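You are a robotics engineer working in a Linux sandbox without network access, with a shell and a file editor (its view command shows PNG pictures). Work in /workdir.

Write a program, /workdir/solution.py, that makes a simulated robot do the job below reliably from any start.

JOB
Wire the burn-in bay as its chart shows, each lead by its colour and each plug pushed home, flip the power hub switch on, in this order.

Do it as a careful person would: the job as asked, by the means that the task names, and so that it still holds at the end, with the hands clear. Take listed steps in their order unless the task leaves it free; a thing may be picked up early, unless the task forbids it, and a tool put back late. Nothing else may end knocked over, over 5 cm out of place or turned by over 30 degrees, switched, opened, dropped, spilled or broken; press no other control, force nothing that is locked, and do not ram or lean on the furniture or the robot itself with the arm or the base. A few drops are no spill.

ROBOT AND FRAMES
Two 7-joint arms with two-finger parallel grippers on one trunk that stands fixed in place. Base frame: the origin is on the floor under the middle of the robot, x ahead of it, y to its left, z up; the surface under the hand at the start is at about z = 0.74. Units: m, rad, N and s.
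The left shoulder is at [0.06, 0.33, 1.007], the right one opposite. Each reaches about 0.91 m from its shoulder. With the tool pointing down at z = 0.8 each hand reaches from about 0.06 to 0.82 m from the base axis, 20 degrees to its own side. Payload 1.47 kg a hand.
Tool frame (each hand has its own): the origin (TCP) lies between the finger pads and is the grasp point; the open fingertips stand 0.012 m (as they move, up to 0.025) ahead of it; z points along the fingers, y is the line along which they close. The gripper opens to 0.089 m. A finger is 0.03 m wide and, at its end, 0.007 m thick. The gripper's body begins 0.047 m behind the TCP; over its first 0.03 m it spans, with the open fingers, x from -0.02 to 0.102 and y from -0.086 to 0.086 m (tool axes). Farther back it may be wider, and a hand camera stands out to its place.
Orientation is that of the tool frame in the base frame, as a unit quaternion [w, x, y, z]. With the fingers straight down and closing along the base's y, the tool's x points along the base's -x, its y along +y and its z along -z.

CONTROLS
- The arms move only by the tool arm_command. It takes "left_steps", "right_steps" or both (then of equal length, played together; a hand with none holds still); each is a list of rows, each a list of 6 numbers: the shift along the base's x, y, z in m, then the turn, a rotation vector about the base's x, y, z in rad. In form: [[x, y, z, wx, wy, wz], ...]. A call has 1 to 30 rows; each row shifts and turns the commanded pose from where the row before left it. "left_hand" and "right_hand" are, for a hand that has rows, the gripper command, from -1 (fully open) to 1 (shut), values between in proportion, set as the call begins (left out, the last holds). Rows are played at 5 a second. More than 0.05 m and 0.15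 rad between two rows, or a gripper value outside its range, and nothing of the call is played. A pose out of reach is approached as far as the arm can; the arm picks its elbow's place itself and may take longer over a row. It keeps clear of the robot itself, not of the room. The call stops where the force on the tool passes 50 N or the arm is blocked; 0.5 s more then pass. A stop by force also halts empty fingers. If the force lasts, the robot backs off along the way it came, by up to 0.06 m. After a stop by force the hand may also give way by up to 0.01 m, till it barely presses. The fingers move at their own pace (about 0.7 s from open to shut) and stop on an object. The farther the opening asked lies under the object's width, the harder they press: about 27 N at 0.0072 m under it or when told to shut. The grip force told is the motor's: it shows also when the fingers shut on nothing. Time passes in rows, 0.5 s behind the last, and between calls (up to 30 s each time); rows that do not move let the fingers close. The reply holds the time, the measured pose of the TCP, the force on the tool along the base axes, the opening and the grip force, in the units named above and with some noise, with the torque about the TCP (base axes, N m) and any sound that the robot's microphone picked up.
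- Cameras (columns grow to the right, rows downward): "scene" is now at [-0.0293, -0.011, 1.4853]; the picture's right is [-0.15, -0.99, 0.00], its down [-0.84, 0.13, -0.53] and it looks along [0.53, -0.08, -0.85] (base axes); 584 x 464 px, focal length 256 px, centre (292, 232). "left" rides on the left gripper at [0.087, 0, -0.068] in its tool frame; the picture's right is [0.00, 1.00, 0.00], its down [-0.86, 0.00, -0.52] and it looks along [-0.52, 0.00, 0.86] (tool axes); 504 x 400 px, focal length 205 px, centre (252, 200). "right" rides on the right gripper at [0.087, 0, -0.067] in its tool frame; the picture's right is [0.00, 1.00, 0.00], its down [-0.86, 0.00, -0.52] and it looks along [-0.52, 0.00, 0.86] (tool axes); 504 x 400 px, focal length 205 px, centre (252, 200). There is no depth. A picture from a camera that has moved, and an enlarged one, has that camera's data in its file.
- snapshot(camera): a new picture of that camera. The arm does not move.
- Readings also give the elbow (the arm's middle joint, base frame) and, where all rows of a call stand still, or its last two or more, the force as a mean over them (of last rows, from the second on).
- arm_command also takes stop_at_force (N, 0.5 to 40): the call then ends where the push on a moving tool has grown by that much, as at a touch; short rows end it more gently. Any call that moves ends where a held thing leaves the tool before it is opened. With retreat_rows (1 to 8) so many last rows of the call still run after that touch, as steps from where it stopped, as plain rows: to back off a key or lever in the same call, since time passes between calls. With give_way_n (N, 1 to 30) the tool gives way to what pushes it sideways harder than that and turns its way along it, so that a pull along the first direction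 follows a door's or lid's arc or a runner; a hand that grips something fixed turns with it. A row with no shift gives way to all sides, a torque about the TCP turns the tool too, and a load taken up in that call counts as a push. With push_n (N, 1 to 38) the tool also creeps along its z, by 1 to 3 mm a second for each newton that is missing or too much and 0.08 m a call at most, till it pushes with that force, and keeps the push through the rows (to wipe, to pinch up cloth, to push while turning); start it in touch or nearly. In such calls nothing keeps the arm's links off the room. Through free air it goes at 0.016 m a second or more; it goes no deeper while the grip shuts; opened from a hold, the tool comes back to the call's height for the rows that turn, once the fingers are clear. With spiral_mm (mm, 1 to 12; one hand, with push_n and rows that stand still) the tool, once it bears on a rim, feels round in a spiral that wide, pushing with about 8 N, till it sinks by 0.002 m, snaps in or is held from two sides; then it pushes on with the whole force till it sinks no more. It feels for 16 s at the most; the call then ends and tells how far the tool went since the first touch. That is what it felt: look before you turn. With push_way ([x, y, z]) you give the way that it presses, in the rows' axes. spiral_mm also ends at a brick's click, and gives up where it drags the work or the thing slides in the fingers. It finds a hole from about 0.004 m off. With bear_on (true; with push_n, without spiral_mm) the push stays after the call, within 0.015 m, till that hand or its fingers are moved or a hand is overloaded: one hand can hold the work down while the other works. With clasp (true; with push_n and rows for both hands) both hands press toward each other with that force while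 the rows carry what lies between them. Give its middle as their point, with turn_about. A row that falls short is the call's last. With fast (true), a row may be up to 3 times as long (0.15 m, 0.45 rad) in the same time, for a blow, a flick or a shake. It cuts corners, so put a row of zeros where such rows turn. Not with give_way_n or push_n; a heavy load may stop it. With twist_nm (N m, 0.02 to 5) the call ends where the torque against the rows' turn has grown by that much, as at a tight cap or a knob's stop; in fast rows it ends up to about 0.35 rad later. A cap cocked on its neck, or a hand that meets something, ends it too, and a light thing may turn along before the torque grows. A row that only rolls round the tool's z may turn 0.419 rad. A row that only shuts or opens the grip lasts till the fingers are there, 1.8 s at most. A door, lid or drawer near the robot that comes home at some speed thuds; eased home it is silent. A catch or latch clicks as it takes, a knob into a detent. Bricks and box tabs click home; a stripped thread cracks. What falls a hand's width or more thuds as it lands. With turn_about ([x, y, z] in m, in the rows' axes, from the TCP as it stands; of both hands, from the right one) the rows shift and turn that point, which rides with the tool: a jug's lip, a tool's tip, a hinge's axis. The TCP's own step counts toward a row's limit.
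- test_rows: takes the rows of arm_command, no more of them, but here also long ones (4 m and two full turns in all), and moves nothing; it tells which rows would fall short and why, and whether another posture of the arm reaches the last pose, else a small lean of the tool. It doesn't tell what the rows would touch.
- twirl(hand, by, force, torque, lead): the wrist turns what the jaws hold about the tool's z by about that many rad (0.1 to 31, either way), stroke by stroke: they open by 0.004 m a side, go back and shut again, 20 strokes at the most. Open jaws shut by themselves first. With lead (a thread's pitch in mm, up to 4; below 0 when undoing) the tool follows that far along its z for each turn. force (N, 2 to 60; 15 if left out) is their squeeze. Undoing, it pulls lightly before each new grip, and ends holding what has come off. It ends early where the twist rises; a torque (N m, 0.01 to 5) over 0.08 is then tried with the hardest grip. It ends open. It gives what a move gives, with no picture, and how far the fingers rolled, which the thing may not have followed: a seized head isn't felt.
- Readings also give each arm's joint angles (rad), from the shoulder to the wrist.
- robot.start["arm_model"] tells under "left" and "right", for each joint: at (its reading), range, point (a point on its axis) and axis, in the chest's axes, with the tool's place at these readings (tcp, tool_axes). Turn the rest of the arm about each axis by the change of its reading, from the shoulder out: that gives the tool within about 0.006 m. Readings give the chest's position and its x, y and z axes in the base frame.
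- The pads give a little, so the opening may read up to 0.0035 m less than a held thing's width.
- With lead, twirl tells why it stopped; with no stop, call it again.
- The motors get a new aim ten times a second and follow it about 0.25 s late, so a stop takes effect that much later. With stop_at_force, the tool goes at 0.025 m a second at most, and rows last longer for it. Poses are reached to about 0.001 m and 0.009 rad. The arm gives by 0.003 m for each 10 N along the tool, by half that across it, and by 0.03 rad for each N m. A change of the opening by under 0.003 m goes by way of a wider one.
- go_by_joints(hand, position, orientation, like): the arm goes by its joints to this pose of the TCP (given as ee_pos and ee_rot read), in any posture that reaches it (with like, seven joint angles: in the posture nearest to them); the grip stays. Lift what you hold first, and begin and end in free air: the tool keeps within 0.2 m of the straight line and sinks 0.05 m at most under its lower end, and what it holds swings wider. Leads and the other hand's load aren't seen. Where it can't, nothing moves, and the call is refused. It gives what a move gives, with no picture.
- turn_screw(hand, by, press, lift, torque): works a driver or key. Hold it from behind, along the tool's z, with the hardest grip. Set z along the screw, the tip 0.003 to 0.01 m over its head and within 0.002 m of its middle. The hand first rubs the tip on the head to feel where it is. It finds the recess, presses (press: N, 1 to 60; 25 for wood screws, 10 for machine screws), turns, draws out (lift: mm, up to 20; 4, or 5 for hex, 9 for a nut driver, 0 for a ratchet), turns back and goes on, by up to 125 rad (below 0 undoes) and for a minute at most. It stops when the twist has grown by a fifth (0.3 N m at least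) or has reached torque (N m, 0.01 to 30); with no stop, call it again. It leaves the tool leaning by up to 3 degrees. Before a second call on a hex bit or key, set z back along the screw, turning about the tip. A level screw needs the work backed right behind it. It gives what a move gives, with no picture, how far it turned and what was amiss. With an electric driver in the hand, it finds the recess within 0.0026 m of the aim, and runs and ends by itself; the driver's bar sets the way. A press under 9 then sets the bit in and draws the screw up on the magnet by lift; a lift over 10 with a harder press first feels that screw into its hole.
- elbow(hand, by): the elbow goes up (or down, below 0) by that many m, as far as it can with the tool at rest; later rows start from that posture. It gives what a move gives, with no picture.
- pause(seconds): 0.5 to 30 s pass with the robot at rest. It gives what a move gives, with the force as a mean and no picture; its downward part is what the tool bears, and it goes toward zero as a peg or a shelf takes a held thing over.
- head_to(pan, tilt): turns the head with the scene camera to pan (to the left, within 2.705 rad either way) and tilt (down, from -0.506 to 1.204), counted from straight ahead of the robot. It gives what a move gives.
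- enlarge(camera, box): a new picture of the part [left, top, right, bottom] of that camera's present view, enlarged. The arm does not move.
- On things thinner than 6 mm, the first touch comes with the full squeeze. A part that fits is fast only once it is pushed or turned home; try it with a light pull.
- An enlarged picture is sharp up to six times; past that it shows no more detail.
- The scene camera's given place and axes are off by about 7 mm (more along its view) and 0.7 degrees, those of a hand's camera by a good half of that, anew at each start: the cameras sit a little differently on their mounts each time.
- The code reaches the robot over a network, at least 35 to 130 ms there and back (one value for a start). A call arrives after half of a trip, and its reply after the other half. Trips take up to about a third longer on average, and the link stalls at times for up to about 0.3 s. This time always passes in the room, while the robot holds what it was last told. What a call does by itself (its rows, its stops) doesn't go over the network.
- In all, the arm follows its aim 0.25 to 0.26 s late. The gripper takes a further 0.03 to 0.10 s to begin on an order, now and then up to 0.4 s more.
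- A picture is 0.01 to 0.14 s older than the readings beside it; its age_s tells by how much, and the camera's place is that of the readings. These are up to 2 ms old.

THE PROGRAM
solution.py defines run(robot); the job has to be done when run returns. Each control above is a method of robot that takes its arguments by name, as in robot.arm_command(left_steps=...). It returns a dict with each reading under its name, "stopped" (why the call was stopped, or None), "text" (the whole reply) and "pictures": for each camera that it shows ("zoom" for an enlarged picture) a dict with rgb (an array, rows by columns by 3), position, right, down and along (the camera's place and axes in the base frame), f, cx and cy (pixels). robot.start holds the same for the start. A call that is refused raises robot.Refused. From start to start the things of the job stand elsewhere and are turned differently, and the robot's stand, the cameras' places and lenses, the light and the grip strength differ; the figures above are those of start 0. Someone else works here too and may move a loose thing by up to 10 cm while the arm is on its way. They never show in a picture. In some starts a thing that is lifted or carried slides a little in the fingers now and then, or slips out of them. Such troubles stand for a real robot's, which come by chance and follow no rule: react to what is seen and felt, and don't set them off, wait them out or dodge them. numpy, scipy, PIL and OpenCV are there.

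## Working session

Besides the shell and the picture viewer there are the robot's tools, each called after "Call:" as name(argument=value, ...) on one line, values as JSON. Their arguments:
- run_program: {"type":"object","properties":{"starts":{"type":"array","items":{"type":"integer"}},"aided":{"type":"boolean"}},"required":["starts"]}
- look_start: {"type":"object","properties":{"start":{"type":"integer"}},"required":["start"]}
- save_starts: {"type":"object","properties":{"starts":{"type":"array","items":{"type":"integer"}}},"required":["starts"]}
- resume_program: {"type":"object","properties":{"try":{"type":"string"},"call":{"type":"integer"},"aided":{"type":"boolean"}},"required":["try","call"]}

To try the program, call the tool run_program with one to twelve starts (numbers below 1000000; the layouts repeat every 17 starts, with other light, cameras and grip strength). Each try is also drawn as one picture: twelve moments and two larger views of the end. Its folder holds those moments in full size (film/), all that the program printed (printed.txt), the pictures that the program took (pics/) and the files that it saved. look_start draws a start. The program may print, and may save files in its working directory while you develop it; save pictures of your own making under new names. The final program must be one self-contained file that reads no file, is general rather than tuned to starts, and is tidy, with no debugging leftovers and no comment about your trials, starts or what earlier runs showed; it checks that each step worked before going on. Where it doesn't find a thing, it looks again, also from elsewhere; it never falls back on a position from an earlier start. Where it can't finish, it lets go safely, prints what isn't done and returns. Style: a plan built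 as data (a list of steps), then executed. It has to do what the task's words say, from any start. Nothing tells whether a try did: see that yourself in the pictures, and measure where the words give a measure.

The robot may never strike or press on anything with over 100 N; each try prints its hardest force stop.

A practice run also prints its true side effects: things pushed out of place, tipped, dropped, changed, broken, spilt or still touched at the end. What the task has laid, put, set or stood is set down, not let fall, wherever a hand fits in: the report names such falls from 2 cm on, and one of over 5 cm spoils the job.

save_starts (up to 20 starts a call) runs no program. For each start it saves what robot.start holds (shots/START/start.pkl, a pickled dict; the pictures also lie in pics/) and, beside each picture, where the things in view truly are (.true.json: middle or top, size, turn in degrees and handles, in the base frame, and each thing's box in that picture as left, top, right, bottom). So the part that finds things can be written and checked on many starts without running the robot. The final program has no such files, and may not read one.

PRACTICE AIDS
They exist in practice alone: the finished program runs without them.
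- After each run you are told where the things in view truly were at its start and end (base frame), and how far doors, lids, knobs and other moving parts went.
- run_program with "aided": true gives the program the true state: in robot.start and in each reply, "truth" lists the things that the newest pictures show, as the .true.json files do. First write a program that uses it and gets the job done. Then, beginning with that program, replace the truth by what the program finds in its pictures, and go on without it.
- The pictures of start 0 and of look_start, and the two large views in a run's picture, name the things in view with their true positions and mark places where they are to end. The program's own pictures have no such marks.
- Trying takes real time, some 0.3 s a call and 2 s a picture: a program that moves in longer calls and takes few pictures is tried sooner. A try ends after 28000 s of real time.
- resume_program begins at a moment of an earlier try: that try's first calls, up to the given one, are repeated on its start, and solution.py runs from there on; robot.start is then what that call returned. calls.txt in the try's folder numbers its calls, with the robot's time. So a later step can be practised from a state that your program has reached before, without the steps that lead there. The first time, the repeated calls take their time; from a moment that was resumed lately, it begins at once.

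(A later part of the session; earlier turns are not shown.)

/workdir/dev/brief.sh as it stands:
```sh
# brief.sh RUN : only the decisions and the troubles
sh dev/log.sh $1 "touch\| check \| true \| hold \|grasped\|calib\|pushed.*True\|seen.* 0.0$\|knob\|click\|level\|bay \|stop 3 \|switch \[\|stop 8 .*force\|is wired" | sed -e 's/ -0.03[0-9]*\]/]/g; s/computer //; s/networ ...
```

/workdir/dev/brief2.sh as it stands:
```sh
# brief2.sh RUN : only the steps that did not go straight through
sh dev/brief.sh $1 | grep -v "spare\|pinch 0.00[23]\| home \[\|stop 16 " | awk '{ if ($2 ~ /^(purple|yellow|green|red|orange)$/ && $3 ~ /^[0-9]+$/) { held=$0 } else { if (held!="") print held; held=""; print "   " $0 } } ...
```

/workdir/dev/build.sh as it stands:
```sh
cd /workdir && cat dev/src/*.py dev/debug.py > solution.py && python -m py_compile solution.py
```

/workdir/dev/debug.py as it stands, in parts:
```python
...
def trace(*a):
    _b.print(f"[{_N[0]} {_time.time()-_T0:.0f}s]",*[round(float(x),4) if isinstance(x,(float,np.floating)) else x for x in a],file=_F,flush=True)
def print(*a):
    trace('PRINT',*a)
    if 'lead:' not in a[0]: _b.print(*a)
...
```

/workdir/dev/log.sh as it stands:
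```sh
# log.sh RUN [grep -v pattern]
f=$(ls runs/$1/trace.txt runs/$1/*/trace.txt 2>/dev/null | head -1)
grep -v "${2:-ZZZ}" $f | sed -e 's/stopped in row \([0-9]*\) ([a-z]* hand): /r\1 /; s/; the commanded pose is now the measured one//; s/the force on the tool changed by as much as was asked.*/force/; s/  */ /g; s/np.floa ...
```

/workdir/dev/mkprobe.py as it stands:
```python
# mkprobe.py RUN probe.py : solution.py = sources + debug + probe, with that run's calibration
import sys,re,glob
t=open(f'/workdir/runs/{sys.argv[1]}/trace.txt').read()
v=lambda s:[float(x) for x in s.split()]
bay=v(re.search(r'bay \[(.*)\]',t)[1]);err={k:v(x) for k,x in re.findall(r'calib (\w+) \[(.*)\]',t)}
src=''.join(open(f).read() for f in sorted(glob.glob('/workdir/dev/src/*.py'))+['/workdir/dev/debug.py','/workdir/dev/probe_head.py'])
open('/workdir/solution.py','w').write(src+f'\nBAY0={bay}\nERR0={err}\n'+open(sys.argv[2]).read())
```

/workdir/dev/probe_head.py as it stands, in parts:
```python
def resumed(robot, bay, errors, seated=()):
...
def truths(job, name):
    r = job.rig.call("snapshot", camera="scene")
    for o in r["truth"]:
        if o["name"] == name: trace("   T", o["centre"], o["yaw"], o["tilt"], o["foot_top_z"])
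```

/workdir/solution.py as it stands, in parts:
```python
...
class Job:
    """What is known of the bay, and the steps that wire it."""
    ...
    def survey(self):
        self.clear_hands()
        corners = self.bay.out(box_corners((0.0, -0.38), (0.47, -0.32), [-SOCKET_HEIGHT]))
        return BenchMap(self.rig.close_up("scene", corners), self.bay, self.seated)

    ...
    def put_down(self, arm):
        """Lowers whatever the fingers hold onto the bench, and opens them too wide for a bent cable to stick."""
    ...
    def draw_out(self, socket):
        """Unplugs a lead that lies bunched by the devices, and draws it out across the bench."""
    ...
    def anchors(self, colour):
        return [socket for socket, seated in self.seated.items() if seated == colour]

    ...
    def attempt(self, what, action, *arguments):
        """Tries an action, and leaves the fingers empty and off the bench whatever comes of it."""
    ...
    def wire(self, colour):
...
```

```bash
cd /workdir && sh dev/brief.sh 021_start27 | cut -c1-150 | tail -60; cat dev/src/b_bay.py
```

```text
406 red 3 [-0.018 0.025] 70.0 black 12 V left 4
406 red lead: the cable offers no hold
407 red 3 [-0.052 0.012] 135.0 black 12 V right 3
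407 red lead: the cable offers no hold
408 red 3 [-0.029 0.123] 95.0 black 12 V left 1
408 red lead: the cable offers no hold
409 red 3 [-0.018 0.025] 70.0 black 12 V left 5
409 red lead: the cable offers no hold
410 red 2 [-0.029 0.123] 95.0 black 12 V left 2
410 red lead: the cable offers no hold
411 red 2 [-0.029 0.123] 95.0 black 12 V left 3
411 red lead: the cable offers no hold
421 red 3 [-0.018 0.025] 70.0 black 12 V left 0
421 red lead: the cable offers no hold
422 red 3 [-0.031 -0.014] -99.9 black 12 V left 0
422 red lead: the cable offers no hold
423 red 3 [-0.052 0.012] 135.0 black 12 V right 0
426 red lead: no plug lies where one seemed to
429 red 3 [-0.018 0.025] 70.0 black 12 V left 1
429 red lead: the cable offers no hold
430 red 3 [-0.031 -0.014] -99.9 black 12 V left 1
430 red lead: the cable offers no hold
431 red 3 [-0.031 -0.014] -99.9 black 12 V left 2
431 red lead: the cable offers no hold
432 red 3 [-0.029 0.123] 95.0 black 12 V left 0
432 red lead: the cable offers no hold
433 red 3 [-0.031 -0.014] -99.9 black 12 V left 3
433 red lead: the cable offers no hold
434 red 3 [-0.018 0.025] 70.0 black 12 V left 2
434 red lead: the cable offers no hold
435 red 3 [-0.052 0.012] 135.0 black 12 V right 3
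435 red lead: the cable offers no hold
436 red 3 [-0.031 -0.014] -99.9 black 12 V left 4
436 red lead: the cable offers no hold
437 red 3 [-0.018 0.025] 70.0 black 12 V left 3
437 red lead: the cable offers no hold
447 red 3 [-0.018 0.025] 70.0 black 12 V left 0
447 red lead: the cable offers no hold
448 red 3 [-0.018 0.025] 70.0 black 12 V left 1
448 red lead: the cable offers no hold
449 red 3 [-0.052 0.012] 135.0 black 12 V right 0
452 red lead: no plug lies where one seemed to
455 red 3 [-0.018 0.025] 70.0 black 12 V left 2
455 red lead: the cable offers no hold
456 red 3 [-0.031 -0.014] -99.9 black 12 V left 0
456 red lead: the cable offers no hold
457 red 3 [-0.031 -0.014] -99.9 black 12 V left 1
457 red lead: the cable offers no hold
458 red 3 [-0.018 0.025] 70.0 black 12 V left 3
458 red lead: the cable offers no hold
459 red 3 [-0.031 -0.014] -99.9 black 12 V left 2
459 red lead: the cable offers no hold
460 red 3 [-0.029 0.123] 95.0 black 12 V left 0
460 red lead: the cable offers no hold
461 red 3 [-0.018 0.025] 70.0 black 12 V left 4
461 red lead: the cable offers no hold
462 red 3 [-0.052 0.012] 135.0 black 12 V right 3
462 red lead: the cable offers no hold
463 red 3 [-0.031 -0.014] -99.9 black 12 V left 3
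463 red lead: the cable offers no hold
# ---------------------------------------------------------------------------------- colour

def is_warm(colour):
    """Whether wood and lamplight come near this lead's hue."""
    return HUES[colour] < 60


class Colours:
    """Hue, chroma and saturation of a picture, balanced on its greys."""

    def __init__(self, picture, distance=0.8):
        self.glow = np.ones((2 * int(GLOW_REACH * picture.f / distance) + 3,) * 2)
        image = cv2.GaussianBlur(picture.rgb.astype(np.float32), (0, 0), 0.7)
        pixels = image[::4, ::4].reshape(-1, 3)
        top = pixels.max(1)
        greys = pixels[(top - pixels.min(1) < 0.3 * top) & (top > 50) & (top < 250)]
        if len(greys) > 200:
            image = image / np.median(greys / greys.mean(1, keepdims=True), 0)
        self.hue, self.saturation, self.value = cv2.split(cv2.cvtColor(image, cv2.COLOR_RGB2HSV))
        self.chroma = self.saturation * self.value

    def hue_distance(self, hue):
        return np.abs((self.hue - hue + 180) % 360 - 180)

    def blue(self):
        return (self.hue_distance(BLUE_HUE) < 18) & (self.saturation > 0.5) & (self.chroma > 25)

    def belongs(self, colour):
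        """How surely each pixel's hue is that of this lead rather than of anything else."""
        others = [hue for name, hue in HUES.items() if name != colour] + [BLUE_HUE]
        own = self.hue_distance(HUES[colour])
        rival = np.min([self.hue_distance(hue) for hue in others], 0)
        return ramp(rival - own, -3, 3) * ramp(own, 32, 22)

    def lead(self, colour):
        """How surely each pixel shows a lead: plain, in deep shade or under a sheen; not its glow."""
        gain = 1.0 if is_warm(colour) else 1.4
        belongs = self.belongs(colour)
        vivid = ramp(gain * self.saturation, 0.2, 0.36) * ramp(gain * self.chroma, 10, 24)
        strongest = cv2.dilate(self.chroma * vivid * belongs, self.glow)
        strength = self.chroma / (strongest + 1)
        plain = vivid * np.maximum(ramp(strength, 0.24, 0.4), ramp(self.saturation, 0.8, 0.92))
        sheen = ramp(strength, 0.45, 0.6) * ramp(gain * strongest, 28, 36) * ramp(self.saturation, 0.1, 0.16)
        return belongs * np.maximum(plain, sheen)


def blobs(mask, least):
    """The pixel coordinates of each connected part of a mask, the largest first."""
    count, labels, stats, _ = cv2.connectedComponentsWithStats(mask.astype(np.uint8))
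    order = sorted(range(1, count), key=lambda i: -stats[i, cv2.CC_STAT_AREA])
    return [np.argwhere(labels == i)[:, ::-1] for i in order if stats[i, cv2.CC_STAT_AREA] >= least]


# --------------------------------------------------------------------------------- the bay

def plane_grid(frame, along_u, along_v, columns, rows):
    """A grid of points around a frame's origin, for looking at a plane square on."""
    u, v = np.meshgrid(columns, rows)
    return frame.out(u[..., None] * np.array(along_u) + v[..., None] * np.array(along_v))


def socket_place(socket):
    return np.array([0.0, socket.along, 0.0])


def socket_outline(kind, scale):
    """Each pixel's distance from a socket's outline, and its offsets from the middle."""
    u, v = np.meshgrid(*[np.arange(-int(r / scale), int(r / scale) + 1) for r in (0.0105, 0.008)])
    a, b = SOCKET_HALF_SIZE[kind]
    if kind == "power":
        return np.hypot(u, v) * scale - a, u, v
    return np.maximum(np.abs(u) * scale - a, np.abs(v) * scale - b), u, v


def socket_scores(face, kind, scale):
    """The share of each patch's contrast that a socket's mouth and rim explain."""
    distance = socket_outline(kind, scale)[0]
    basis = np.stack([np.ones(distance.size), np.tanh(distance / 0.0007).ravel(),
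                      np.exp(-(distance / 0.0008) ** 2).ravel()], 1)
    patterns = np.linalg.qr(basis)[0].T.reshape(3, *distance.shape).astype(np.float32)
    mean = cv2.blur(face, distance.shape[::-1])
    variance = np.maximum(cv2.blur(face * face, distance.shape[::-1]) - mean * mean, 0)
    explained = sum(cv2.filter2D(face, -1, pattern) ** 2 for pattern in patterns[1:])
    return explained / distance.size / (variance + 4.0)


def front_view(picture, bay, middle, half_width, half_height, scale):
    """A grey picture of the devices' front plane and the points in space that it shows."""
    steps = [np.arange(-int(h / scale), int(h / scale) + 1) * scale for h in (half_width, half_height)]
    points = plane_grid(Frame(bay.out(middle), bay.axes), [0, -1, 0], [0, 0, -1], *steps)
    return picture.sample(points).astype(np.float32).mean(2), points


def match_socket_row(picture, bay, depths, sideways, upward):
    """Searches for the whole row of sockets; returns the bay as this picture shows it."""
    scale, middle, best = 0.0006, 0.11, (0.0, bay)
    reach = int(sideways / scale)
    for depth in depths:
        face, points = front_view(picture, bay, [depth, middle, 0], 0.3 + sideways, upward, scale)
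        scores = {kind: ndimage.maximum_filter(socket_scores(face, kind, scale), 3) ** 2
                  for kind in SOCKET_HALF_SIZE}
        for slope in (-0.024, -0.012, 0.0, 0.012, 0.024):
            total = 0.0
            for socket in SOCKETS:
                column = face.shape[1] // 2 + int(round((middle - socket.along) / scale))
                window = scores[socket.kind][:, column - reach:column + reach + 1]
                total = total + np.roll(window, int(round(slope * (socket.along - middle) / scale)), 0)
            row, column = np.unravel_index(np.argmax(total), total.shape)
            if total[row, column] > best[0]:
                origin = points[row, face.shape[1] // 2 - reach + column] - middle * bay.axes[:, 1]
                axes = bay.axes @ turn(roll=slope)
                origin = origin + middle * (bay.axes[:, 1] - axes[:, 1])
                best = (total[row, column], Frame(origin, axes))
    return best


def find_sockets(picture, bay, slack):
    """The pixel of each socket that is plainly seen near its expected place."""
    scale, found = 0.00025, []
    for socket in SOCKETS:
        face, points = front_view(picture, bay, socket_place(socket), 0.012 + slack, 0.01 + slack, scale)
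        if not picture.shows(points[::len(points) - 1, ::points.shape[1] - 1], -6).all():
            continue
        scores = socket_scores(face, socket.kind, scale)[40:-40, 48:-48]
        row, column = np.unravel_index(np.argmax(scores), scores.shape)
        if scores[row, column] < 0.6:
            continue
        distance, u, v = socket_outline(socket.kind, scale)
        u, v, face = u[distance < 0.0018], v[distance < 0.0018], cv2.GaussianBlur(face, (0, 0), 1.0)

        def lopsidedness(x):
            return (ndimage.map_coordinates(face, [x[1] + v, x[0] + u], order=1)
                    - ndimage.map_coordinates(face, [x[1] - v, x[0] - u], order=1) - x[2] * u - x[3] * v)

        x = least_squares(lopsidedness, [column + 48.0, row + 40.0, 0, 0], diff_step=1e-3).x
        place = points[0, 0] + x[0] * (points[0, 1] - points[0, 0]) + x[1] * (points[1, 0] - points[0, 0])
        found.append((socket_place(socket), picture.project(place)))
    return found


def bay_guesses(picture):
    """Rough frames of the bay, from every blue thing of the network switch's size."""
    level = BENCH_GUESS + SOCKET_HEIGHT
    for pixels in blobs(cv2.morphologyEx(picture_blue(picture), cv2.MORPH_CLOSE, np.ones((3, 3))), 150):
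        points = picture.on_level(pixels, level)[:, :2]
        corners = cv2.boxPoints(cv2.minAreaRect(points.astype(np.float32)))
        sides = [corners[1] - corners[0], corners[2] - corners[1]]
        side = max(sides, key=lambda s: abs(s[1]))
        if 0.8 < np.linalg.norm(side) / BLUE_BOX["width"] < 1.3:
            axes = turn(np.arctan(-side[0] / side[1]))
            local = points @ axes[:2, :2]
            front = np.percentile(local[:, 0], 1) + 0.016
            yield Frame(axes @ [front, np.median(local[:, 1]) - BLUE_BOX["along"], level], axes)


def picture_blue(picture):
    return Colours(picture).blue().astype(np.uint8)


def adjust(sightings, bay, errors, bench):
    """Fits the bay's place and the cameras' mount errors to the sighted sockets.

    The bench is given as its height and that height's spread.
    """
    cameras = sorted(errors)
    spread = np.array([0.006] * 3 + [0.012] * 3)

    def unpack(x):
        return Frame(x[:3], turn(x[3])), dict(zip(cameras, x[4:].reshape(-1, 6)))

    def misses(x):
        frame, fitted = unpack(x)
        for picture, found in sightings:
            places, pixels = map(np.array, zip(*found))
            view = picture.corrected(fitted[picture.camera])
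            distance = np.linalg.norm(frame.out(places) - view.frame.origin, axis=1, keepdims=True)
            yield (view.project(frame.out(places)) - pixels) * distance / view.f

    def misfit(x):
        weights = [1e3 if picture.camera == "scene" else 5e3 for picture, _ in sightings]
        return np.concatenate([m.ravel() * w for m, w in zip(misses(x), weights)]
                              + [(x[4:].reshape(-1, 6) / spread).ravel() * 0.5,
                                 [(x[2] - SOCKET_HEIGHT - bench[0]) / bench[1]]])

    start = np.r_[bay.origin, bay.yaw, np.concatenate([errors[name] for name in cameras])]
    rough = least_squares(misfit, start, x_scale=0.01).x
    x = least_squares(misfit, rough, x_scale=0.01, loss="soft_l1").x
    return (*unpack(x), [np.median(np.linalg.norm(m, axis=1)) for m in misses(x)])
```

```bash
cd /workdir && sh dev/brief.sh 021_start27 | cut -c1-150 | sed -n '/ red /,$p' | head -40; sed -n 312,325p runs/021_start27/calls.txt | cut -c1-160
cat > dev/p4.py <<'EOF'
def run(robot):
    job, S = resumed(robot, BAY0, ERR0, ["purple", "yellow", "green"])
    job.seated[S["power hub A"]] = "red"
    truths(job, "red plug")
    for arm in job.arms:
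        job.put_down(arm)
    job.survey()
    job.attempt("red lead", job.draw_out, S["power hub A"])
    job.survey()
    truths(job, "red plug")
    job.wire("red")
    job.survey()
    truths(job, "red plug")
EOF
python dev/mkprobe.py 021_start27 dev/p4.py && python -m py_compile solution.py
```

```text
207 red 3 [-0.31 0.214] -164.9 black 12 V left 0
210 tow 0.078 True [-0.232 0.241] 36.066 right [-0.2 0.29] 36.066
218 pinch 0.0036 [0.311 0.062 0.766] 0.0 -111.154
230 red 3 [-0.237 0.224] -154.9 black 12 V left 0
237 tow 0.09 True [-0.151 0.264] 27.922 left [-0.14 0.26] 50.422
245 pinch 0.0031 [0.393 0.084 0.766] 0.0 -82.5675
257 red 2 [-0.207 0.274] 135.0 hub A right 0
273 pushed [0.143 -0.562 8.037] False
276 again [0.643 0.038 7.937] False
280 pushed [1.926 -1.957 -0.299] False
283 again [2.126 -2.157 -0.999] False
285 red lead: the plug did not snap in
292 red 2 [-0.275 0.198] 155.0 hub A right 0
292 red lead: the cable offers no hold
293 red 2 [-0.275 0.198] 155.0 hub A right 0
293 red lead: the cable offers no hold
294 red 2 [-0.275 0.198] 155.0 hub A right 0
314 stop 16 r9 force
314 home [-20.567 -0.792 19.601] [0.2 0.1 0.1] 0.0119 [-1.0, -0.8, -0.2]
320 red 3 [-0.018 0.025] 70.0 black 12 V left 0
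320 red lead: the cable offers no hold
321 red 3 [-0.018 0.025] 70.0 black 12 V left 1
321 red lead: the cable offers no hold
322 red 3 [-0.052 0.012] 135.0 black 12 V right 0
325 red lead: no plug lies where one seemed to
328 red 3 [-0.018 0.025] 70.0 black 12 V left 2
328 red lead: the cable offers no hold
329 red 3 [-0.018 0.025] 70.0 black 12 V left 3
329 red lead: the cable offers no hold
330 red 3 [-0.029 0.123] 95.0 black 12 V left 0
330 red lead: the cable offers no hold
331 orange 4 [-0.222 -0.064] 45.0 white 12 V right 0
340 spare -0.5218 -0.295
352 stop 16 r8 force
352 home [-21.176 -0.992 20.301] [0. 0.1 0. ] 0.012 [0.5, 0.4, -1.0]
358 orange 3 [-0.253 -0.024] 100.0 hub C right 0
367 spare -0.3764 -0.295
368 spare -0.3626 -0.328
370 spare -0.3256 -0.3036
380 stop 16 r10 force
312 674.6 s arm_command
313 676.4 s arm_command
314 678.8 s arm_command
315 680.4 s arm_command
316 681.1 s arm_command
317 684.2 s arm_command
318 685.4 s arm_command
319 687.3 s go_by_joints
320 687.4 s enlarge
321 688.8 s enlarge
322 689.9 s enlarge
323 694.5 s go_by_joints
324 696.2 s arm_command
325 696.3 s enlarge
```

Call:
resume_program(try="021_start27", call=319, aided=true)

```text
start 27: the program ran to its end; ended at 897 s after 103 calls; force stops 0; side effects: none; picture: runs/024_start27/film.png
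truly, at the start (base frame, m): purple usb lead middle [0.497, 0.091, 0.742]; purple plug middle [0.477, -0.003, 0.744], turned -180.0 degrees; purple plug middle [0.517, -0.003, 0.744], turned 180.0 degrees; yellow network lead middle [0.301, 0.183, 0.744]; yellow plug middle [0.342, 0.069, 0.746], turned -148.0 degrees; yellow plug middle [0.377, 0.095, 0.746], turned -151.0 degrees; green network lead middle [0.384, -0.257, 0.743]; green plug middle [0.411, -0.112, 0.746], turned -18.0 degrees; green plug middle [0.449, -0.125, 0.746], turned -18.0 degrees; red power lead middle [0.332, 0.179, 0.743]; red plug middle [0.243, 0.083, 0.746], turned 148.0 degrees; red plug middle [0.277, 0.049, 0.746], turned 150.0 degrees; orange power lead middle [0.281, -0.347, 0.743]; orange plug middle [0.286, -0.231, 0.746], turned -12.0 degrees; orange plug middle [0.325, -0.239, 0.746], turned -12.0 degrees; power hub switch middle [0.597, -0.172, 0.813], slid to 0.0 (shut 0.0, open 0.016)
truly, at the end (base frame, m): purple usb lead middle [0.446, 0.186, 0.762]; purple plug middle [0.53, 0.212, 0.778], turned -89.0 degrees; purple plug middle [0.53, 0.151, 0.778], turned -90.0 degrees; yellow network lead middle [0.46, 0.002, 0.763]; yellow plug middle [0.532, 0.021, 0.778], turned -88.0 degrees; yellow plug middle [0.531, 0.113, 0.778], turned -86.0 degrees; green network lead middle [0.404, -0.187, 0.753]; green plug middle [0.532, -0.05, 0.777], turned -90.0 degrees; green plug middle [0.532, -0.314, 0.778], turned -90.0 degrees; red power lead middle [0.482, 0.006, 0.761]; red plug middle [0.531, -0.142, 0.778], turned 91.0 degrees; red plug middle [0.53, 0.077, 0.779], turned 91.0 degrees; orange power lead middle [0.224, -0.328, 0.742]; orange plug middle [0.285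, -0.23, 0.746], turned -38.0 degrees; orange plug middle [0.312, -0.252, 0.746], turned -43.0 degrees; power hub switch middle [0.597, -0.172, 0.813], slid to 0.0 (shut 0.0, open 0.016)
truly, parts that move: power hub switch slides from 0 (shut) to 16 (open) mm: 0 at the start, 0 to 0 on the way, 0 at the end
```

```bash
cd /workdir && sh dev/build.sh; cat runs/024_start27/trace.txt | cut -c1-170; ls runs/024_start27/pics | head -40; cat dev/pc.py
```

```text
[1 818s]    T [0.311, 0.037, 0.746] 91.0 90 [0.738, 0.755]
[1 818s]    T [0.314, 0.019, 0.746] 95.0 90 [0.738, 0.754]
[20 852s]    T [0.311, 0.037, 0.746] 91.0 90 [0.738, 0.755]
[20 852s]    T [0.314, 0.019, 0.746] 95.0 90 [0.738, 0.754]
[21 854s] red 2 [-0.247  0.217 -0.032] -179.9428 power hub A right 0
[24 858s]   true red plug [0.297 0.037 0.746] -179 90 in hand [  18.701    0.613 -114.104]
[24 858s]   true red plug [0.3   0.018 0.746] -175 90 in hand [  15.726   19.601 -114.179]
[24 859s] seen [0.297 0.037 0.746] -179.0244 None 0.0
[24 859s] PRINT red lead: the hand cannot get at the plug
[27 865s] red 2 [-0.247  0.217 -0.032] -179.9428 power hub A right 1
[27 865s] tow 0.114 True [-0.13   0.231 -0.036] 23.4532 right [-0.14   0.23  -0.036] 0.9532
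[34 876s] pinch 0.0028 [0.414 0.054 0.767] 0.0 -79.7725
[46 909s] red 3 [-0.256  0.238 -0.032] 175.0572 power hub A right 0
[49 915s]   true red plug [0.315 0.056 0.746] -3 90 in hand [  -7.68    -0.456 -113.7  ]
[49 916s] seen [0.288 0.058 0.746] 176.9185 [0.023 0.026 0.   ] 0.0
[53 921s] grasped 0.0117 [ 18.546  -0.    -21.014]
[59 949s]   true red plug [ 0.427 -0.142  0.782] -175 97 in hand [ -6.453  -1.467 -18.194]
[59 949s] hold [0.4   0.849 0.428] [ 0.382 -1.051  0.   ] 0.9943
[61 958s] touch [-11.823   1.221   1.599] [0.1805, -0.2483, 1.2665]
[62 970s] pushed [-2.023  0.021 -2.701] True
[66 976s] stop 16 stopped in row 7 (right hand): the force on the tool changed by as much as was asked; the 
[66 976s] home [-23.867  -0.689  20.801] [0.2 0.  0.2] 0.0118 [-1.1, -1.4, 1.4]
[72 984s] red 2 [-0.293  0.174 -0.032] -164.9428 black computer 12 V left 0
[75 989s]   true red plug [0.277 0.001 0.746] 15 90 in hand [  -5.58    -0.664 -114.487]
[75 990s] seen [ 0.25  -0.006  0.746] -164.7662 [0.023 0.026 0.   ] 0.0
[79 995s] grasped 0.0113 [ 18.058   0.    -21.93 ]
[85 1015s]   true red plug [0.423 0.078 0.779] -180 90 in hand [ -9.856  -0.032 -22.02 ]
[85 1016s] hold [ 0.061  0.358 -0.02 ] [-0.048 -0.212 -0.   ] 0.9909
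[87 1024s] touch [-9.429  0.455  0.588] [0.1882, 0.2237, 1.2542]
[88 1031s] pushed [1.071 0.855 1.588] True
[92 1037s] stop 16 stopped in row 10 (left hand): the force on the tool changed by as much as was asked; the 
[92 1037s] home [-20.748  -0.492  19.901] [0. 0. 0.] 0.0115 [-0.7, -0.9, 1.1]
[99 1046s]    T [0.531, -0.142, 0.778] 91.0 91 [0.769, 0.786]
[99 1046s]    T [0.53, 0.077, 0.779] 91.0 87 [0.771, 0.788]
370_left.json
370_left.png
371_right.json
371_right.png
372_scene.json
372_scene.png
374_scene.json
374_scene.png
377_zoom.json
377_zoom.png
393_zoom.json
393_zoom.png
394_scene.json
394_scene.png
395_zoom.json
395_zoom.png
398_zoom.json
398_zoom.png
401_zoom.json
401_zoom.png
404_zoom.json
404_zoom.png
421_zoom.json
421_zoom.png
424_zoom.json
424_zoom.png
435_zoom.json
435_zoom.png
448_zoom.json
448_zoom.png
451_zoom.json
451_zoom.png
462_zoom.json
462_zoom.png
475_zoom.json
475_zoom.png
476_scene.json
476_scene.png
# pc.py run call... : montage of the pictures taken at these calls
import sys,glob,cv2,numpy as np
def picmap(run):
    fs=sorted(glob.glob(f'{run}/pics/*.png'),key=lambda f:int(f.split('/')[-1].split('_')[0]))[3:]
    calls=[int(l.split()[0]) for l in open(f'{run}/calls.txt') if l.split()[3] in('enlarge','snapshot')]
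    return dict(zip(calls[len(calls)-len(fs):],fs))
if __name__=='__main__':
    ims=[]
    for a in sys.argv[1:]:
        if not a.isdigit(): pm=picmap('/workdir/runs/'+a);continue
        k=max(c for c in pm if c<=int(a));im=cv2.imread(pm[k])
        im=cv2.resize(im,(454,360),interpolation=cv2.INTER_AREA);cv2.putText(im,str(k),(4,18),0,0.6,(0,255,255),2);ims.append(im)
    k=min(4,len(ims))
    while len(ims)%k: ims.append(ims[0]*0)
    cv2.imwrite('/workdir/dev/g.png',np.vstack([np.hstack(ims[i:i+k]) for i in range(0,len(ims),k)]))
```

```bash
cd /workdir && grep -h "STOPPED\|TEXT" runs/017_*/trace.txt runs/021_*/trace.txt runs/023_*/trace.txt | sed 's/^\[[0-9]* [0-9]*s\] //' | sed 's/[0-9.-]\+/N/g' | sort | uniq -c | sort -rn | cut -c1-220 | head -20; echo; grep -h "stop " runs/017_*/trace.txt runs/021_*/trace.txt runs/023_*/trace.txt | sed 's/^\[[0-9]* [0-9]*s\] //' | sed 's/row [0-9]*/row/' | sort | uniq -c | sort -rn | cut -c1-200 | head -20; echo; grep -h "PRINT" runs/023_*/trace.txt | sed 's/^\[[0-9]* [0-9]*s\] //' | sort | uniq -c | sort -rn; grep -h " hold " runs/023_*/trace.txt | python -c "
import sys,re,numpy as np
rows=[[float(x) for x in re.findall(r'-?\d+\.\d*',l.split('hold')[1])] for l in sys.stdin]
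a=np.array([r for r in rows if len(r)==7]);print(len(rows),a.shape)
np.set_printoptions(precision=2,suppress=True)
print(np.percentile(a,[0,2,10,50,90,98,100],axis=0))"
```

```text
     35 TEXT heard: click
      1 TEXT left hand out of reach, approached as far as the arm can: row N (row N: the arm is stretched; short by N m and N rad)
      1 TEXT heard: thud

    120 stop 16 stopped in row (right hand): the force on the tool changed by as much as was asked; the 
     94 stop 16 stopped in row (left hand): the force on the tool changed by as much as was asked; the c
     36 stop 3 stopped in row (left hand): the force on the tool changed by as much as was asked; the 
     23 stop 16 stopped in row (left hand): the force on the tool changed by as much as was asked; the 
     13 stop 5 stopped in row (right hand): the force on the tool changed by as much as was asked; the 
     11 stop 4 stopped in row (right hand): the force on the tool changed by as much as was asked; the 
      5 stop 16 stopped in row (right hand): the force on the tool changed by as much as was asked; the
      3 stop 5.0 stopped in row (right hand): the force on the tool changed by as much as was asked; the 
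      2 stop 5 stopped in row (left hand): the force on the tool changed by as much as was asked; the c
      1 stop 5.0 stopped in row (right hand): the force on the tool changed by as much as was asked; the
      1 stop 4.0 stopped in row (right hand): the held thing left the tool; the commanded pose is now the
      1 stop 18 stopped in row (right hand): the force on the tool changed by as much as was asked; the 

     12 PRINT The bay is wired and the power hub is on.
      3 PRINT orange lead: the hand cannot get at the plug
      2 PRINT yellow lead: the hand cannot get at the plug
      2 PRINT red lead: the hand cannot get at the plug
      2 PRINT orange lead: the fingers came down on something
      2 PRINT green lead: the fingers came down on something
      1 PRINT purple lead: the fingers do not hold the cable alone
      1 PRINT green lead: the hand cannot get at the plug
121 (120, 7)
[[ -2.35  -1.2   -1.01  -1.67 -11.47   0.     0.93]
 [ -1.52  -0.7   -0.7   -0.58  -7.38   0.     0.97]
 [ -0.7   -0.52  -0.42  -0.23  -2.75   0.     0.99]
 [ -0.17  -0.12   0.2   -0.07  -1.06   0.     1.  ]
 [  0.27   0.47   0.72   0.19   0.95   0.     1.  ]
 [  0.7    0.74   2.07   0.62   4.44   0.     1.  ]
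 [  1.35   0.81   2.96   0.96   6.64   0.     1.  ]]
```

```bash
cd /workdir && cat > dev/p5.py <<'EOF'

_fetch = Job.fetch
_DONE = set()
def _forced(self, arm, colour, *a):
    _fetch(self, arm, colour, *a)
    if colour not in _DONE and len(self.anchors(colour)) == 1:
        _DONE.add(colour)
        self.survey()
        trace("DRAW", colour, self.anchors(colour)[0].name)
        self.draw_out(*self.anchors(colour))
Job.fetch = _forced
EOF
cat dev/src/*.py dev/debug.py dev/p5.py > solution.py && python -m py_compile solution.py
```

```text
(no output)
```

Call:
run_program(starts=[35,37,45,46], aided=true)

```text
start 35: the program ran to its end; ended at 1151 s after 554 calls; force stops 1, the hardest at 50 N; side effects: none; picture: runs/025_start35/film.png
truly, at the start (base frame, m): purple usb lead middle [0.462, 0.147, 0.742]; purple plug middle [0.461, 0.05, 0.744], turned -168.0 degrees; purple plug middle [0.5, 0.059, 0.744], turned -168.0 degrees; yellow network lead middle [0.372, -0.003, 0.743]; yellow plug middle [0.353, -0.119, 0.746], turned -179.0 degrees; yellow plug middle [0.393, -0.118, 0.746], turned -179.0 degrees; green network lead middle [0.44, -0.333, 0.743]; green plug middle [0.442, -0.186, 0.746], turned -6.0 degrees; green plug middle [0.48, -0.191, 0.746], turned -8.0 degrees; red power lead middle [0.351, 0.092, 0.744]; red plug middle [0.295, -0.035, 0.746], turned 165.0 degrees; red plug middle [0.336, -0.039, 0.747], turned 162.0 degrees; orange power lead middle [0.396, -0.331, 0.744]; orange plug middle [0.358, -0.216, 0.746], turned 10.0 degrees; orange plug middle [0.391, -0.222, 0.746], turned 15.0 degrees; power hub switch middle [0.647, -0.172, 0.813], slid to 0.0 (shut 0.0, open 0.016)
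truly, at the end (base frame, m): purple usb lead middle [0.494, 0.184, 0.762]; purple plug middle [0.581, 0.212, 0.778], turned -90.0 degrees; purple plug middle [0.58, 0.151, 0.778], turned -90.0 degrees; yellow network lead middle [0.478, 0.066, 0.761]; yellow plug middle [0.582, 0.114, 0.778], turned -90.0 degrees; yellow plug middle [0.582, 0.022, 0.778], turned -90.0 degrees; green network lead middle [0.495, -0.224, 0.76]; green plug middle [0.582, -0.051, 0.778], turned -89.0 degrees; green plug middle [0.582, -0.314, 0.778], turned -90.0 degrees; red power lead middle [0.487, -0.025, 0.764]; red plug middle [0.581, 0.077, 0.779], turned -90.0 degrees; red plug middle [0.581, -0.142, 0.778], turned -91.0 degrees; orange power lead middle [0.47, -0.282, 0.76]; orange plug middle [0.581, -0.218, 0.779], turned -90.0 degrees; orange plug middle [0.58, -0.351, 0.777], turned -89.0 degrees; power hub switch middle [0.647, -0.188, 0.813], slid to 0.016 (shut 0.0, open 0.016)
truly, parts that move: power hub switch slides from 0 (shut) to 16 (open) mm: 0 at the start, 0 to 16 on the way, 16 at the end
The bay is wired and the power hub is on.

start 37: the program ran to its end; ended at 1356 s after 649 calls; force stops 0; side effects: none; picture: runs/025_start37/film.png
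truly, at the start (base frame, m): purple usb lead middle [0.463, 0.024, 0.742]; purple plug middle [0.46, -0.072, 0.744], turned -170.0 degrees; purple plug middle [0.499, -0.065, 0.744], turned -170.0 degrees; yellow network lead middle [0.348, 0.09, 0.745]; yellow plug middle [0.356, -0.028, 0.746], turned -160.0 degrees; yellow plug middle [0.426, -0.008, 0.746], turned -151.0 degrees; green network lead middle [0.414, -0.397, 0.742]; green plug middle [0.44, -0.261, 0.746], turned -2.0 degrees; green plug middle [0.48, -0.263, 0.746], turned -2.0 degrees; red power lead middle [0.338, 0.077, 0.744]; red plug middle [0.241, -0.02, 0.746], turned 145.0 degrees; red plug middle [0.279, -0.046, 0.746], turned 148.0 degrees; orange power lead middle [0.274, -0.31, 0.743]; orange plug middle [0.304, -0.197, 0.746], turned -25.0 degrees; orange plug middle [0.34, -0.214, 0.746], turned -25.0 degrees; power hub switch middle [0.597, -0.172, 0.813], slid to 0.0 (shut 0.0, open 0.016)
truly, at the end (base frame, m): purple usb lead middle [0.438, 0.185, 0.768]; purple plug middle [0.53, 0.212, 0.778], turned 90.0 degrees; purple plug middle [0.53, 0.151, 0.778], turned 90.0 degrees; yellow network lead middle [0.44, 0.033, 0.771]; yellow plug middle [0.532, 0.113, 0.778], turned -89.0 degrees; yellow plug middle [0.532, 0.022, 0.778], turned -91.0 degrees; green network lead middle [0.43, -0.186, 0.756]; green plug middle [0.532, -0.314, 0.777], turned -90.0 degrees; green plug middle [0.532, -0.05, 0.778], turned -90.0 degrees; red power lead middle [0.436, -0.02, 0.764]; red plug middle [0.531, -0.142, 0.778], turned -90.0 degrees; red plug middle [0.531, 0.077, 0.778], turned -90.0 degrees; orange power lead middle [0.434, -0.287, 0.761]; orange plug middle [0.531, -0.351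, 0.778], turned -90.0 degrees; orange plug middle [0.531, -0.218, 0.778], turned -90.0 degrees; power hub switch middle [0.597, -0.188, 0.813], slid to 0.016 (shut 0.0, open 0.016)
truly, parts that move: power hub switch slides from 0 (shut) to 16 (open) mm: 0 at the start, 0 to 16 on the way, 16 at the end
The bay is wired and the power hub is on.

start 45: the program ran to its end; ended at 4233 s after 1960 calls; force stops 0; side effects: none; picture: runs/025_start45/film.png
truly, at the start (base frame, m): purple usb lead middle [0.462, 0.062, 0.742]; purple plug middle [0.46, -0.036, 0.744], turned -162.0 degrees; purple plug middle [0.498, -0.024, 0.744], turned -163.0 degrees; yellow network lead middle [0.415, 0.153, 0.743]; yellow plug middle [0.38, 0.041, 0.746], turned 172.0 degrees; yellow plug middle [0.419, 0.035, 0.746], turned 172.0 degrees; green network lead middle [0.518, -0.372, 0.743]; green plug middle [0.476, -0.231, 0.746], turned 9.0 degrees; green plug middle [0.516, -0.224, 0.746], turned 9.0 degrees; red power lead middle [0.288, 0.139, 0.743]; red plug middle [0.299, 0.004, 0.746], turned -167.0 degrees; red plug middle [0.338, 0.013, 0.746], turned -167.0 degrees; orange power lead middle [0.322, -0.241, 0.743]; orange plug middle [0.33, -0.125, 0.746], turned -14.0 degrees; orange plug middle [0.368, -0.135, 0.746], turned -14.0 degrees; power hub switch middle [0.647, -0.172, 0.813], slid to 0.0 (shut 0.0, open 0.016)
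truly, at the end (base frame, m): purple usb lead middle [0.489, 0.191, 0.763]; purple plug middle [0.58, 0.151, 0.778], turned -90.0 degrees; purple plug middle [0.58, 0.212, 0.778], turned -90.0 degrees; yellow network lead middle [0.469, 0.065, 0.759]; yellow plug middle [0.582, 0.022, 0.778], turned -90.0 degrees; yellow plug middle [0.582, 0.114, 0.777], turned -90.0 degrees; green network lead middle [0.477, -0.183, 0.757]; green plug middle [0.582, -0.314, 0.777], turned -90.0 degrees; green plug middle [0.582, -0.05, 0.778], turned -90.0 degrees; red power lead middle [0.348, 0.09, 0.743]; red plug middle [0.22, 0.081, 0.587], turned 157.0 degrees; orange power lead middle [0.484, -0.286, 0.762]; orange plug middle [0.58, -0.351, 0.779], turned -90.0 degrees; orange plug middle [0.581, -0.218, 0.779], turned -90.0 degrees; power hub switch middle [0.647, -0.172, 0.813], slid to 0.0 (shut 0.0, open 0.016); pencil middle [0.635, 0.355, 0.744], turned 8.0 degrees
truly, parts that move: power hub switch slides from 0 (shut) to 16 (open) mm: 0 at the start, 0 to 0 on the way, 0 at the end
Stopped: not every plug is home (red). Not done: check that every plug is home; switch the power hub on.

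start 46: the program ran to its end; ended at 2014 s after 937 calls; force stops 0; side effects: none; picture: runs/025_start46/film.png
truly, at the start (base frame, m): purple usb lead middle [0.532, 0.099, 0.742]; purple plug middle [0.468, 0.027, 0.745], turned 150.0 degrees; purple plug middle [0.503, 0.007, 0.744], turned 150.0 degrees; yellow network lead middle [0.426, 0.037, 0.743]; yellow plug middle [0.449, -0.063, 0.746], turned 177.0 degrees; yellow plug middle [0.489, -0.065, 0.746], turned 177.0 degrees; green network lead middle [0.557, -0.367, 0.742]; green plug middle [0.538, -0.231, 0.746], turned 19.0 degrees; green plug middle [0.576, -0.218, 0.746], turned 19.0 degrees; red power lead middle [0.275, 0.161, 0.742]; red plug middle [0.295, 0.027, 0.746], turned -163.0 degrees; red plug middle [0.333, 0.038, 0.746], turned -163.0 degrees; orange power lead middle [0.378, -0.167, 0.743]; orange plug middle [0.296, -0.085, 0.746], turned 35.0 degrees; orange plug middle [0.329, -0.062, 0.746], turned 35.0 degrees; power hub switch middle [0.647, -0.172, 0.813], slid to 0.0 (shut 0.0, open 0.016)
truly, at the end (base frame, m): purple usb lead middle [0.498, 0.178, 0.76]; purple plug middle [0.58, 0.211, 0.778], turned -89.0 degrees; purple plug middle [0.58, 0.151, 0.779], turned -89.0 degrees; yellow network lead middle [0.492, 0.04, 0.757]; yellow plug middle [0.582, 0.114, 0.777], turned -90.0 degrees; yellow plug middle [0.582, 0.022, 0.778], turned -90.0 degrees; green network lead middle [0.48, -0.187, 0.758]; green plug middle [0.582, -0.314, 0.777], turned -90.0 degrees; green plug middle [0.582, -0.05, 0.778], turned -90.0 degrees; red power lead middle [0.46, -0.025, 0.761]; red plug middle [0.581, -0.142, 0.778], turned -91.0 degrees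; red plug middle [0.581, 0.077, 0.778], turned -90.0 degrees; orange power lead middle [0.47, -0.285, 0.76]; orange plug middle [0.581, -0.218, 0.778], turned -90.0 degrees; orange plug middle [0.581, -0.351, 0.778], turned -90.0 degrees; power hub switch middle [0.647, -0.188, 0.813], slid to 0.016 (shut 0.0, open 0.016)
truly, parts that move: power hub switch slides from 0 (shut) to 16 (open) mm: 0 at the start, 0 to 16 on the way, 16 at the end
The bay is wired and the power hub is on.
```

```bash
cd /workdir && sh dev/build.sh; grep -n -B8 -A8 "STOPPED" runs/025_start35/trace.txt | cut -c1-230; echo ======; sh dev/brief2.sh 025_start45 | sed -n 1,110p
```

```text
148-[445 1177s] touch [-6.241 -0.04  -0.405] [0.2189, -0.1642, 1.1936]
149-[446 1199s] pushed [ 1.059 -0.74   2.695] True
150-[450 1211s] stop 16 stopped in row 9 (right hand): the force on the tool changed by as much as was asked; the 
151-[450 1211s] home [-21.263   0.637  20.03 ] [ 1.8 -0.2  0.1] 0.012 [-1.7, 1.6, 0.3]
152-[453 1226s] stop 4.0 stopped in row 4 (right hand): the force on the tool changed by as much as was asked; the 
153-[456 1235s] stop 4.0 stopped in row 4 (right hand): the force on the tool changed by as much as was asked; the 
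154-[459 1242s] stop 4.0 stopped in row 3 (right hand): the force on the tool changed by as much as was asked; the 
155-[464 1251s] DRAW orange white computer 12 V
156:[468 1258s] STOPPED arm_command stopped in row 1 (right hand): the force on the tool passed its limit at 50 N (the readings are from after the stop); the commanded pose is now the measured one
157-[468 1258s] TEXT heard: pop
158-[469 1260s] stop 20 stopped in row 1 (right hand): the force on the tool changed by as much as was asked; the 
159-[469 1260s] PRINT orange lead: the plug does not come out
160-[470 1262s] stop 4 stopped in row 4 (right hand): the force on the tool changed by as much as was asked; the 
161-[477 1272s] orange 3 [-0.231  0.018 -0.032] 104.7567 power hub C right 0
162-[480 1276s]   true orange plug [ 0.363 -0.161  0.746] 105 90 in hand [  18.038   -0.191 -114.729]
163-[480 1277s] seen [ 0.363 -0.162  0.746] 104.6998 [0.023 0.026 0.   ] 0.0
164-[484 1284s] grasped 0.0119 [ 18.847   0.    -21.083]
======
52 purple 2 [-0.09 0.142] -69.9 dock USB left 0
   78 DRAW purple dock USB
   83 TEXT heard: pop
   87 stop 4 r11 force
94 purple 3 [-0.129 0.294] 25.0 dock USB left 0
   103 stop 5.0 r1 the held thing left the tool; the commanded pose is now the 
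   103 purple lead: the plug was held back or lost on the way
162 yellow 2 [-0.184 0.224] -64.9 black NET left 0
   168 stop 5 r5 force
   189 DRAW yellow black NET
   194 TEXT heard: pop
   198 stop 4 r11 force
205 yellow 3 [-0.232 0.071] -74.9 black NET left 0
   215 TEXT heard: thud
   217 yellow lead: the plug is not between the fingers
277 green 3 [-0.077 -0.034] 95.0 white NET right 0
   303 DRAW green white NET
   308 TEXT heard: pop
   313 stop 4 r11 force
346 green 3 [-0.23 0.069] 80.0 switch 3 right 0
   349 green lead: the hand cannot get at the plug
352 green 4 [-0.23 0.068] 80.0 switch 3 right 1
   352 tow 0.102 True [-0.225 -0.036] -66.5 right [-0.18 -0.01] -66.5398
397 red 4 [-0.216 0.194] -69.9 black 12 V left 0
   423 DRAW red black 12 V
   428 TEXT heard: pop
   432 stop 4 r11 force
486 red 1 [-0.021 0.524] -174.9 hub A right 0
   486 tow 0.07 True [-0.279 0.251] 13.4 left [-0.28 0.08] 58.4054
   494 stop 5.0 r7 force
509 red 1 [-0.022 0.524] -174.9 hub A right 1
   509 tow 0.086 True [-0.263 0.255] 7.6 left [-0.28 0.05] 52.6771
   517 stop 5.0 r7 force
532 red 1 [-0.022 0.524] -174.9 hub A right 2
   532 tow 0.102 True [-0.247 0.261] 1.4 left [-0.24 0.05] 23.9699
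   540 stop 5.0 r7 force
555 red 1 [-0.022 0.524] -174.9 hub A right 3
   555 tow 0.118 True [-0.232 0.264] -3.7 left [-0.26 0.11] 41.2179
   563 stop 5.0 r7 force
578 red 1 [-0.021 0.525] -174.9 hub A right 4
   578 tow 0.07 True [-0.275 0.269] 9.5 left [-0.24 0.05] 32.0839
   586 stop 5.0 r7 force
601 red 1 [-0.022 0.525] -174.9 hub A right 5
   601 tow 0.09 True [-0.259 0.271] 2.9 left [-0.24 0.05] 25.4023
   609 stop 5.0 r7 force
628 red 1 [-0.017 0.296] 5.0 hub A right 0
   628 tow 0.054 True [-0.074 0.292] 5.5 left [-0.14 0.35] 5.5149
   632 red lead: the cable is not where it was
646 red 1 [-0.018 0.295] 5.0 hub A right 1
   646 tow 0.07 True [-0.091 0.29] 4.0 left [-0.16 0.35] 4.0827
   650 red lead: the cable is not where it was
664 red 1 [-0.018 0.295] 5.0 hub A right 2
   664 tow 0.054 True [-0.075 0.291] 4.5 left [-0.14 0.35] 4.5602
   668 red lead: the cable is not where it was
682 red 1 [-0.016 0.296] 5.0 hub A right 3
   682 tow 0.054 True [-0.073 0.291] 5.5 left [-0.14 0.35] 5.5149
   686 red lead: the cable is not where it was
700 red 1 [-0.018 0.296] 5.0 hub A right 4
   700 tow 0.07 True [-0.091 0.29] 4.0 left [-0.16 0.35] 4.0827
   704 red lead: the cable is not where it was
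718 red 1 [-0.017 0.295] 5.0 hub A right 5
   718 tow 0.054 True [-0.074 0.291] 4.5 left [-0.14 0.35] 4.5602
   722 red lead: the cable is not where it was
758 orange 3 [-0.212 0.049] 65.0 white 12 V right 0
   784 DRAW orange white 12 V
   789 TEXT heard: pop
   794 stop 4 r11 force
801 orange 3 [-0.254 0.091] 105.0 white 12 V right 0
   807 stop 5 r4 force
   810 stop 4 r1 force
887 red 1 [-0.022 0.524] -174.9 hub A right 0
   887 tow 0.07 True [-0.275 0.276] 8.6 left [-0.26 0.05] 31.1283
   895 stop 5.0 r7 force
910 red 1 [-0.022 0.525] -174.9 hub A right 1
   910 tow 0.086 True [-0.259 0.277] 1.4 left [-0.28 0.11] 46.4705
   918 stop 5.0 r6 force
   919 stop 4 r13 force
933 red 1 [-0.021 0.525] -174.9 hub A right 2
   933 tow 0.102 True [-0.243 0.278] -5.2 left [-0.28 0.14] -5.2145
   941 stop 5.0 r7 force
956 red 1 [-0.022 0.525] -174.9 hub A right 3
   956 tow 0.118 True [-0.227 0.28] -9.0 left [-0.22 0.08] 13.4658
   964 stop 5.0 r7 force
979 red 1 [-0.022 0.524] -174.9 hub A right 4
   979 tow 0.078 True [-0.262 0.288] 0.5 left [-0.26 0.05] 45.5153
   987 stop 5.0 r7 force
1002 red 1 [-0.021 0.525] -174.9 hub A right 5
   1002 tow 0.094 True [-0.246 0.289] -6.6 left [-0.22 0.08] 15.8531
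   1010 stop 5.0 r7 force
1029 red 1 [-0.015 0.296] 0.0 hub A right 0
   1029 tow 0.054 True [-0.072 0.295] 1.4 left [-0.14 0.26] 1.4693
   1033 red lead: the cable is not where it was
1047 red 1 [-0.016 0.296] 0.0 hub A right 1
   1047 tow 0.054 True [-0.073 0.295] 2.4 left [-0.14 0.26] 2.4248
   1051 red lead: the cable is not where it was
1065 red 1 [-0.016 0.296] 0.0 hub A right 2
   1065 tow 0.054 True [-0.073 0.295] 1.4 left [-0.14 0.26] 1.4693
   1069 red lead: the cable is not where it was
1083 red 1 [-0.017 0.296] 0.0 hub A right 3
   1083 tow 0.054 True [-0.074 0.295] 1.4 left [-0.14 0.26] 1.4693
   1087 red lead: the cable is not where it was
1101 red 1 [-0.017 0.296] 0.0 hub A right 4
   1101 tow 0.054 True [-0.074 0.295] 1.9 left [-0.14 0.26] 1.9471
   1105 red lead: the cable is not where it was
1119 red 1 [-0.017 0.296] 0.0 hub A right 5
   1119 tow 0.054 True [-0.074 0.295] 1.9 left [-0.14 0.26] 1.9471
   1123 red lead: the cable is not where it was
1153 red 2 [-0.214 0.322] 0.0 hub A right 0
   1156 red lead: no plug lies where one seemed to
1186 red 2 [-0.216 0.322] 0.0 hub A right 3
```

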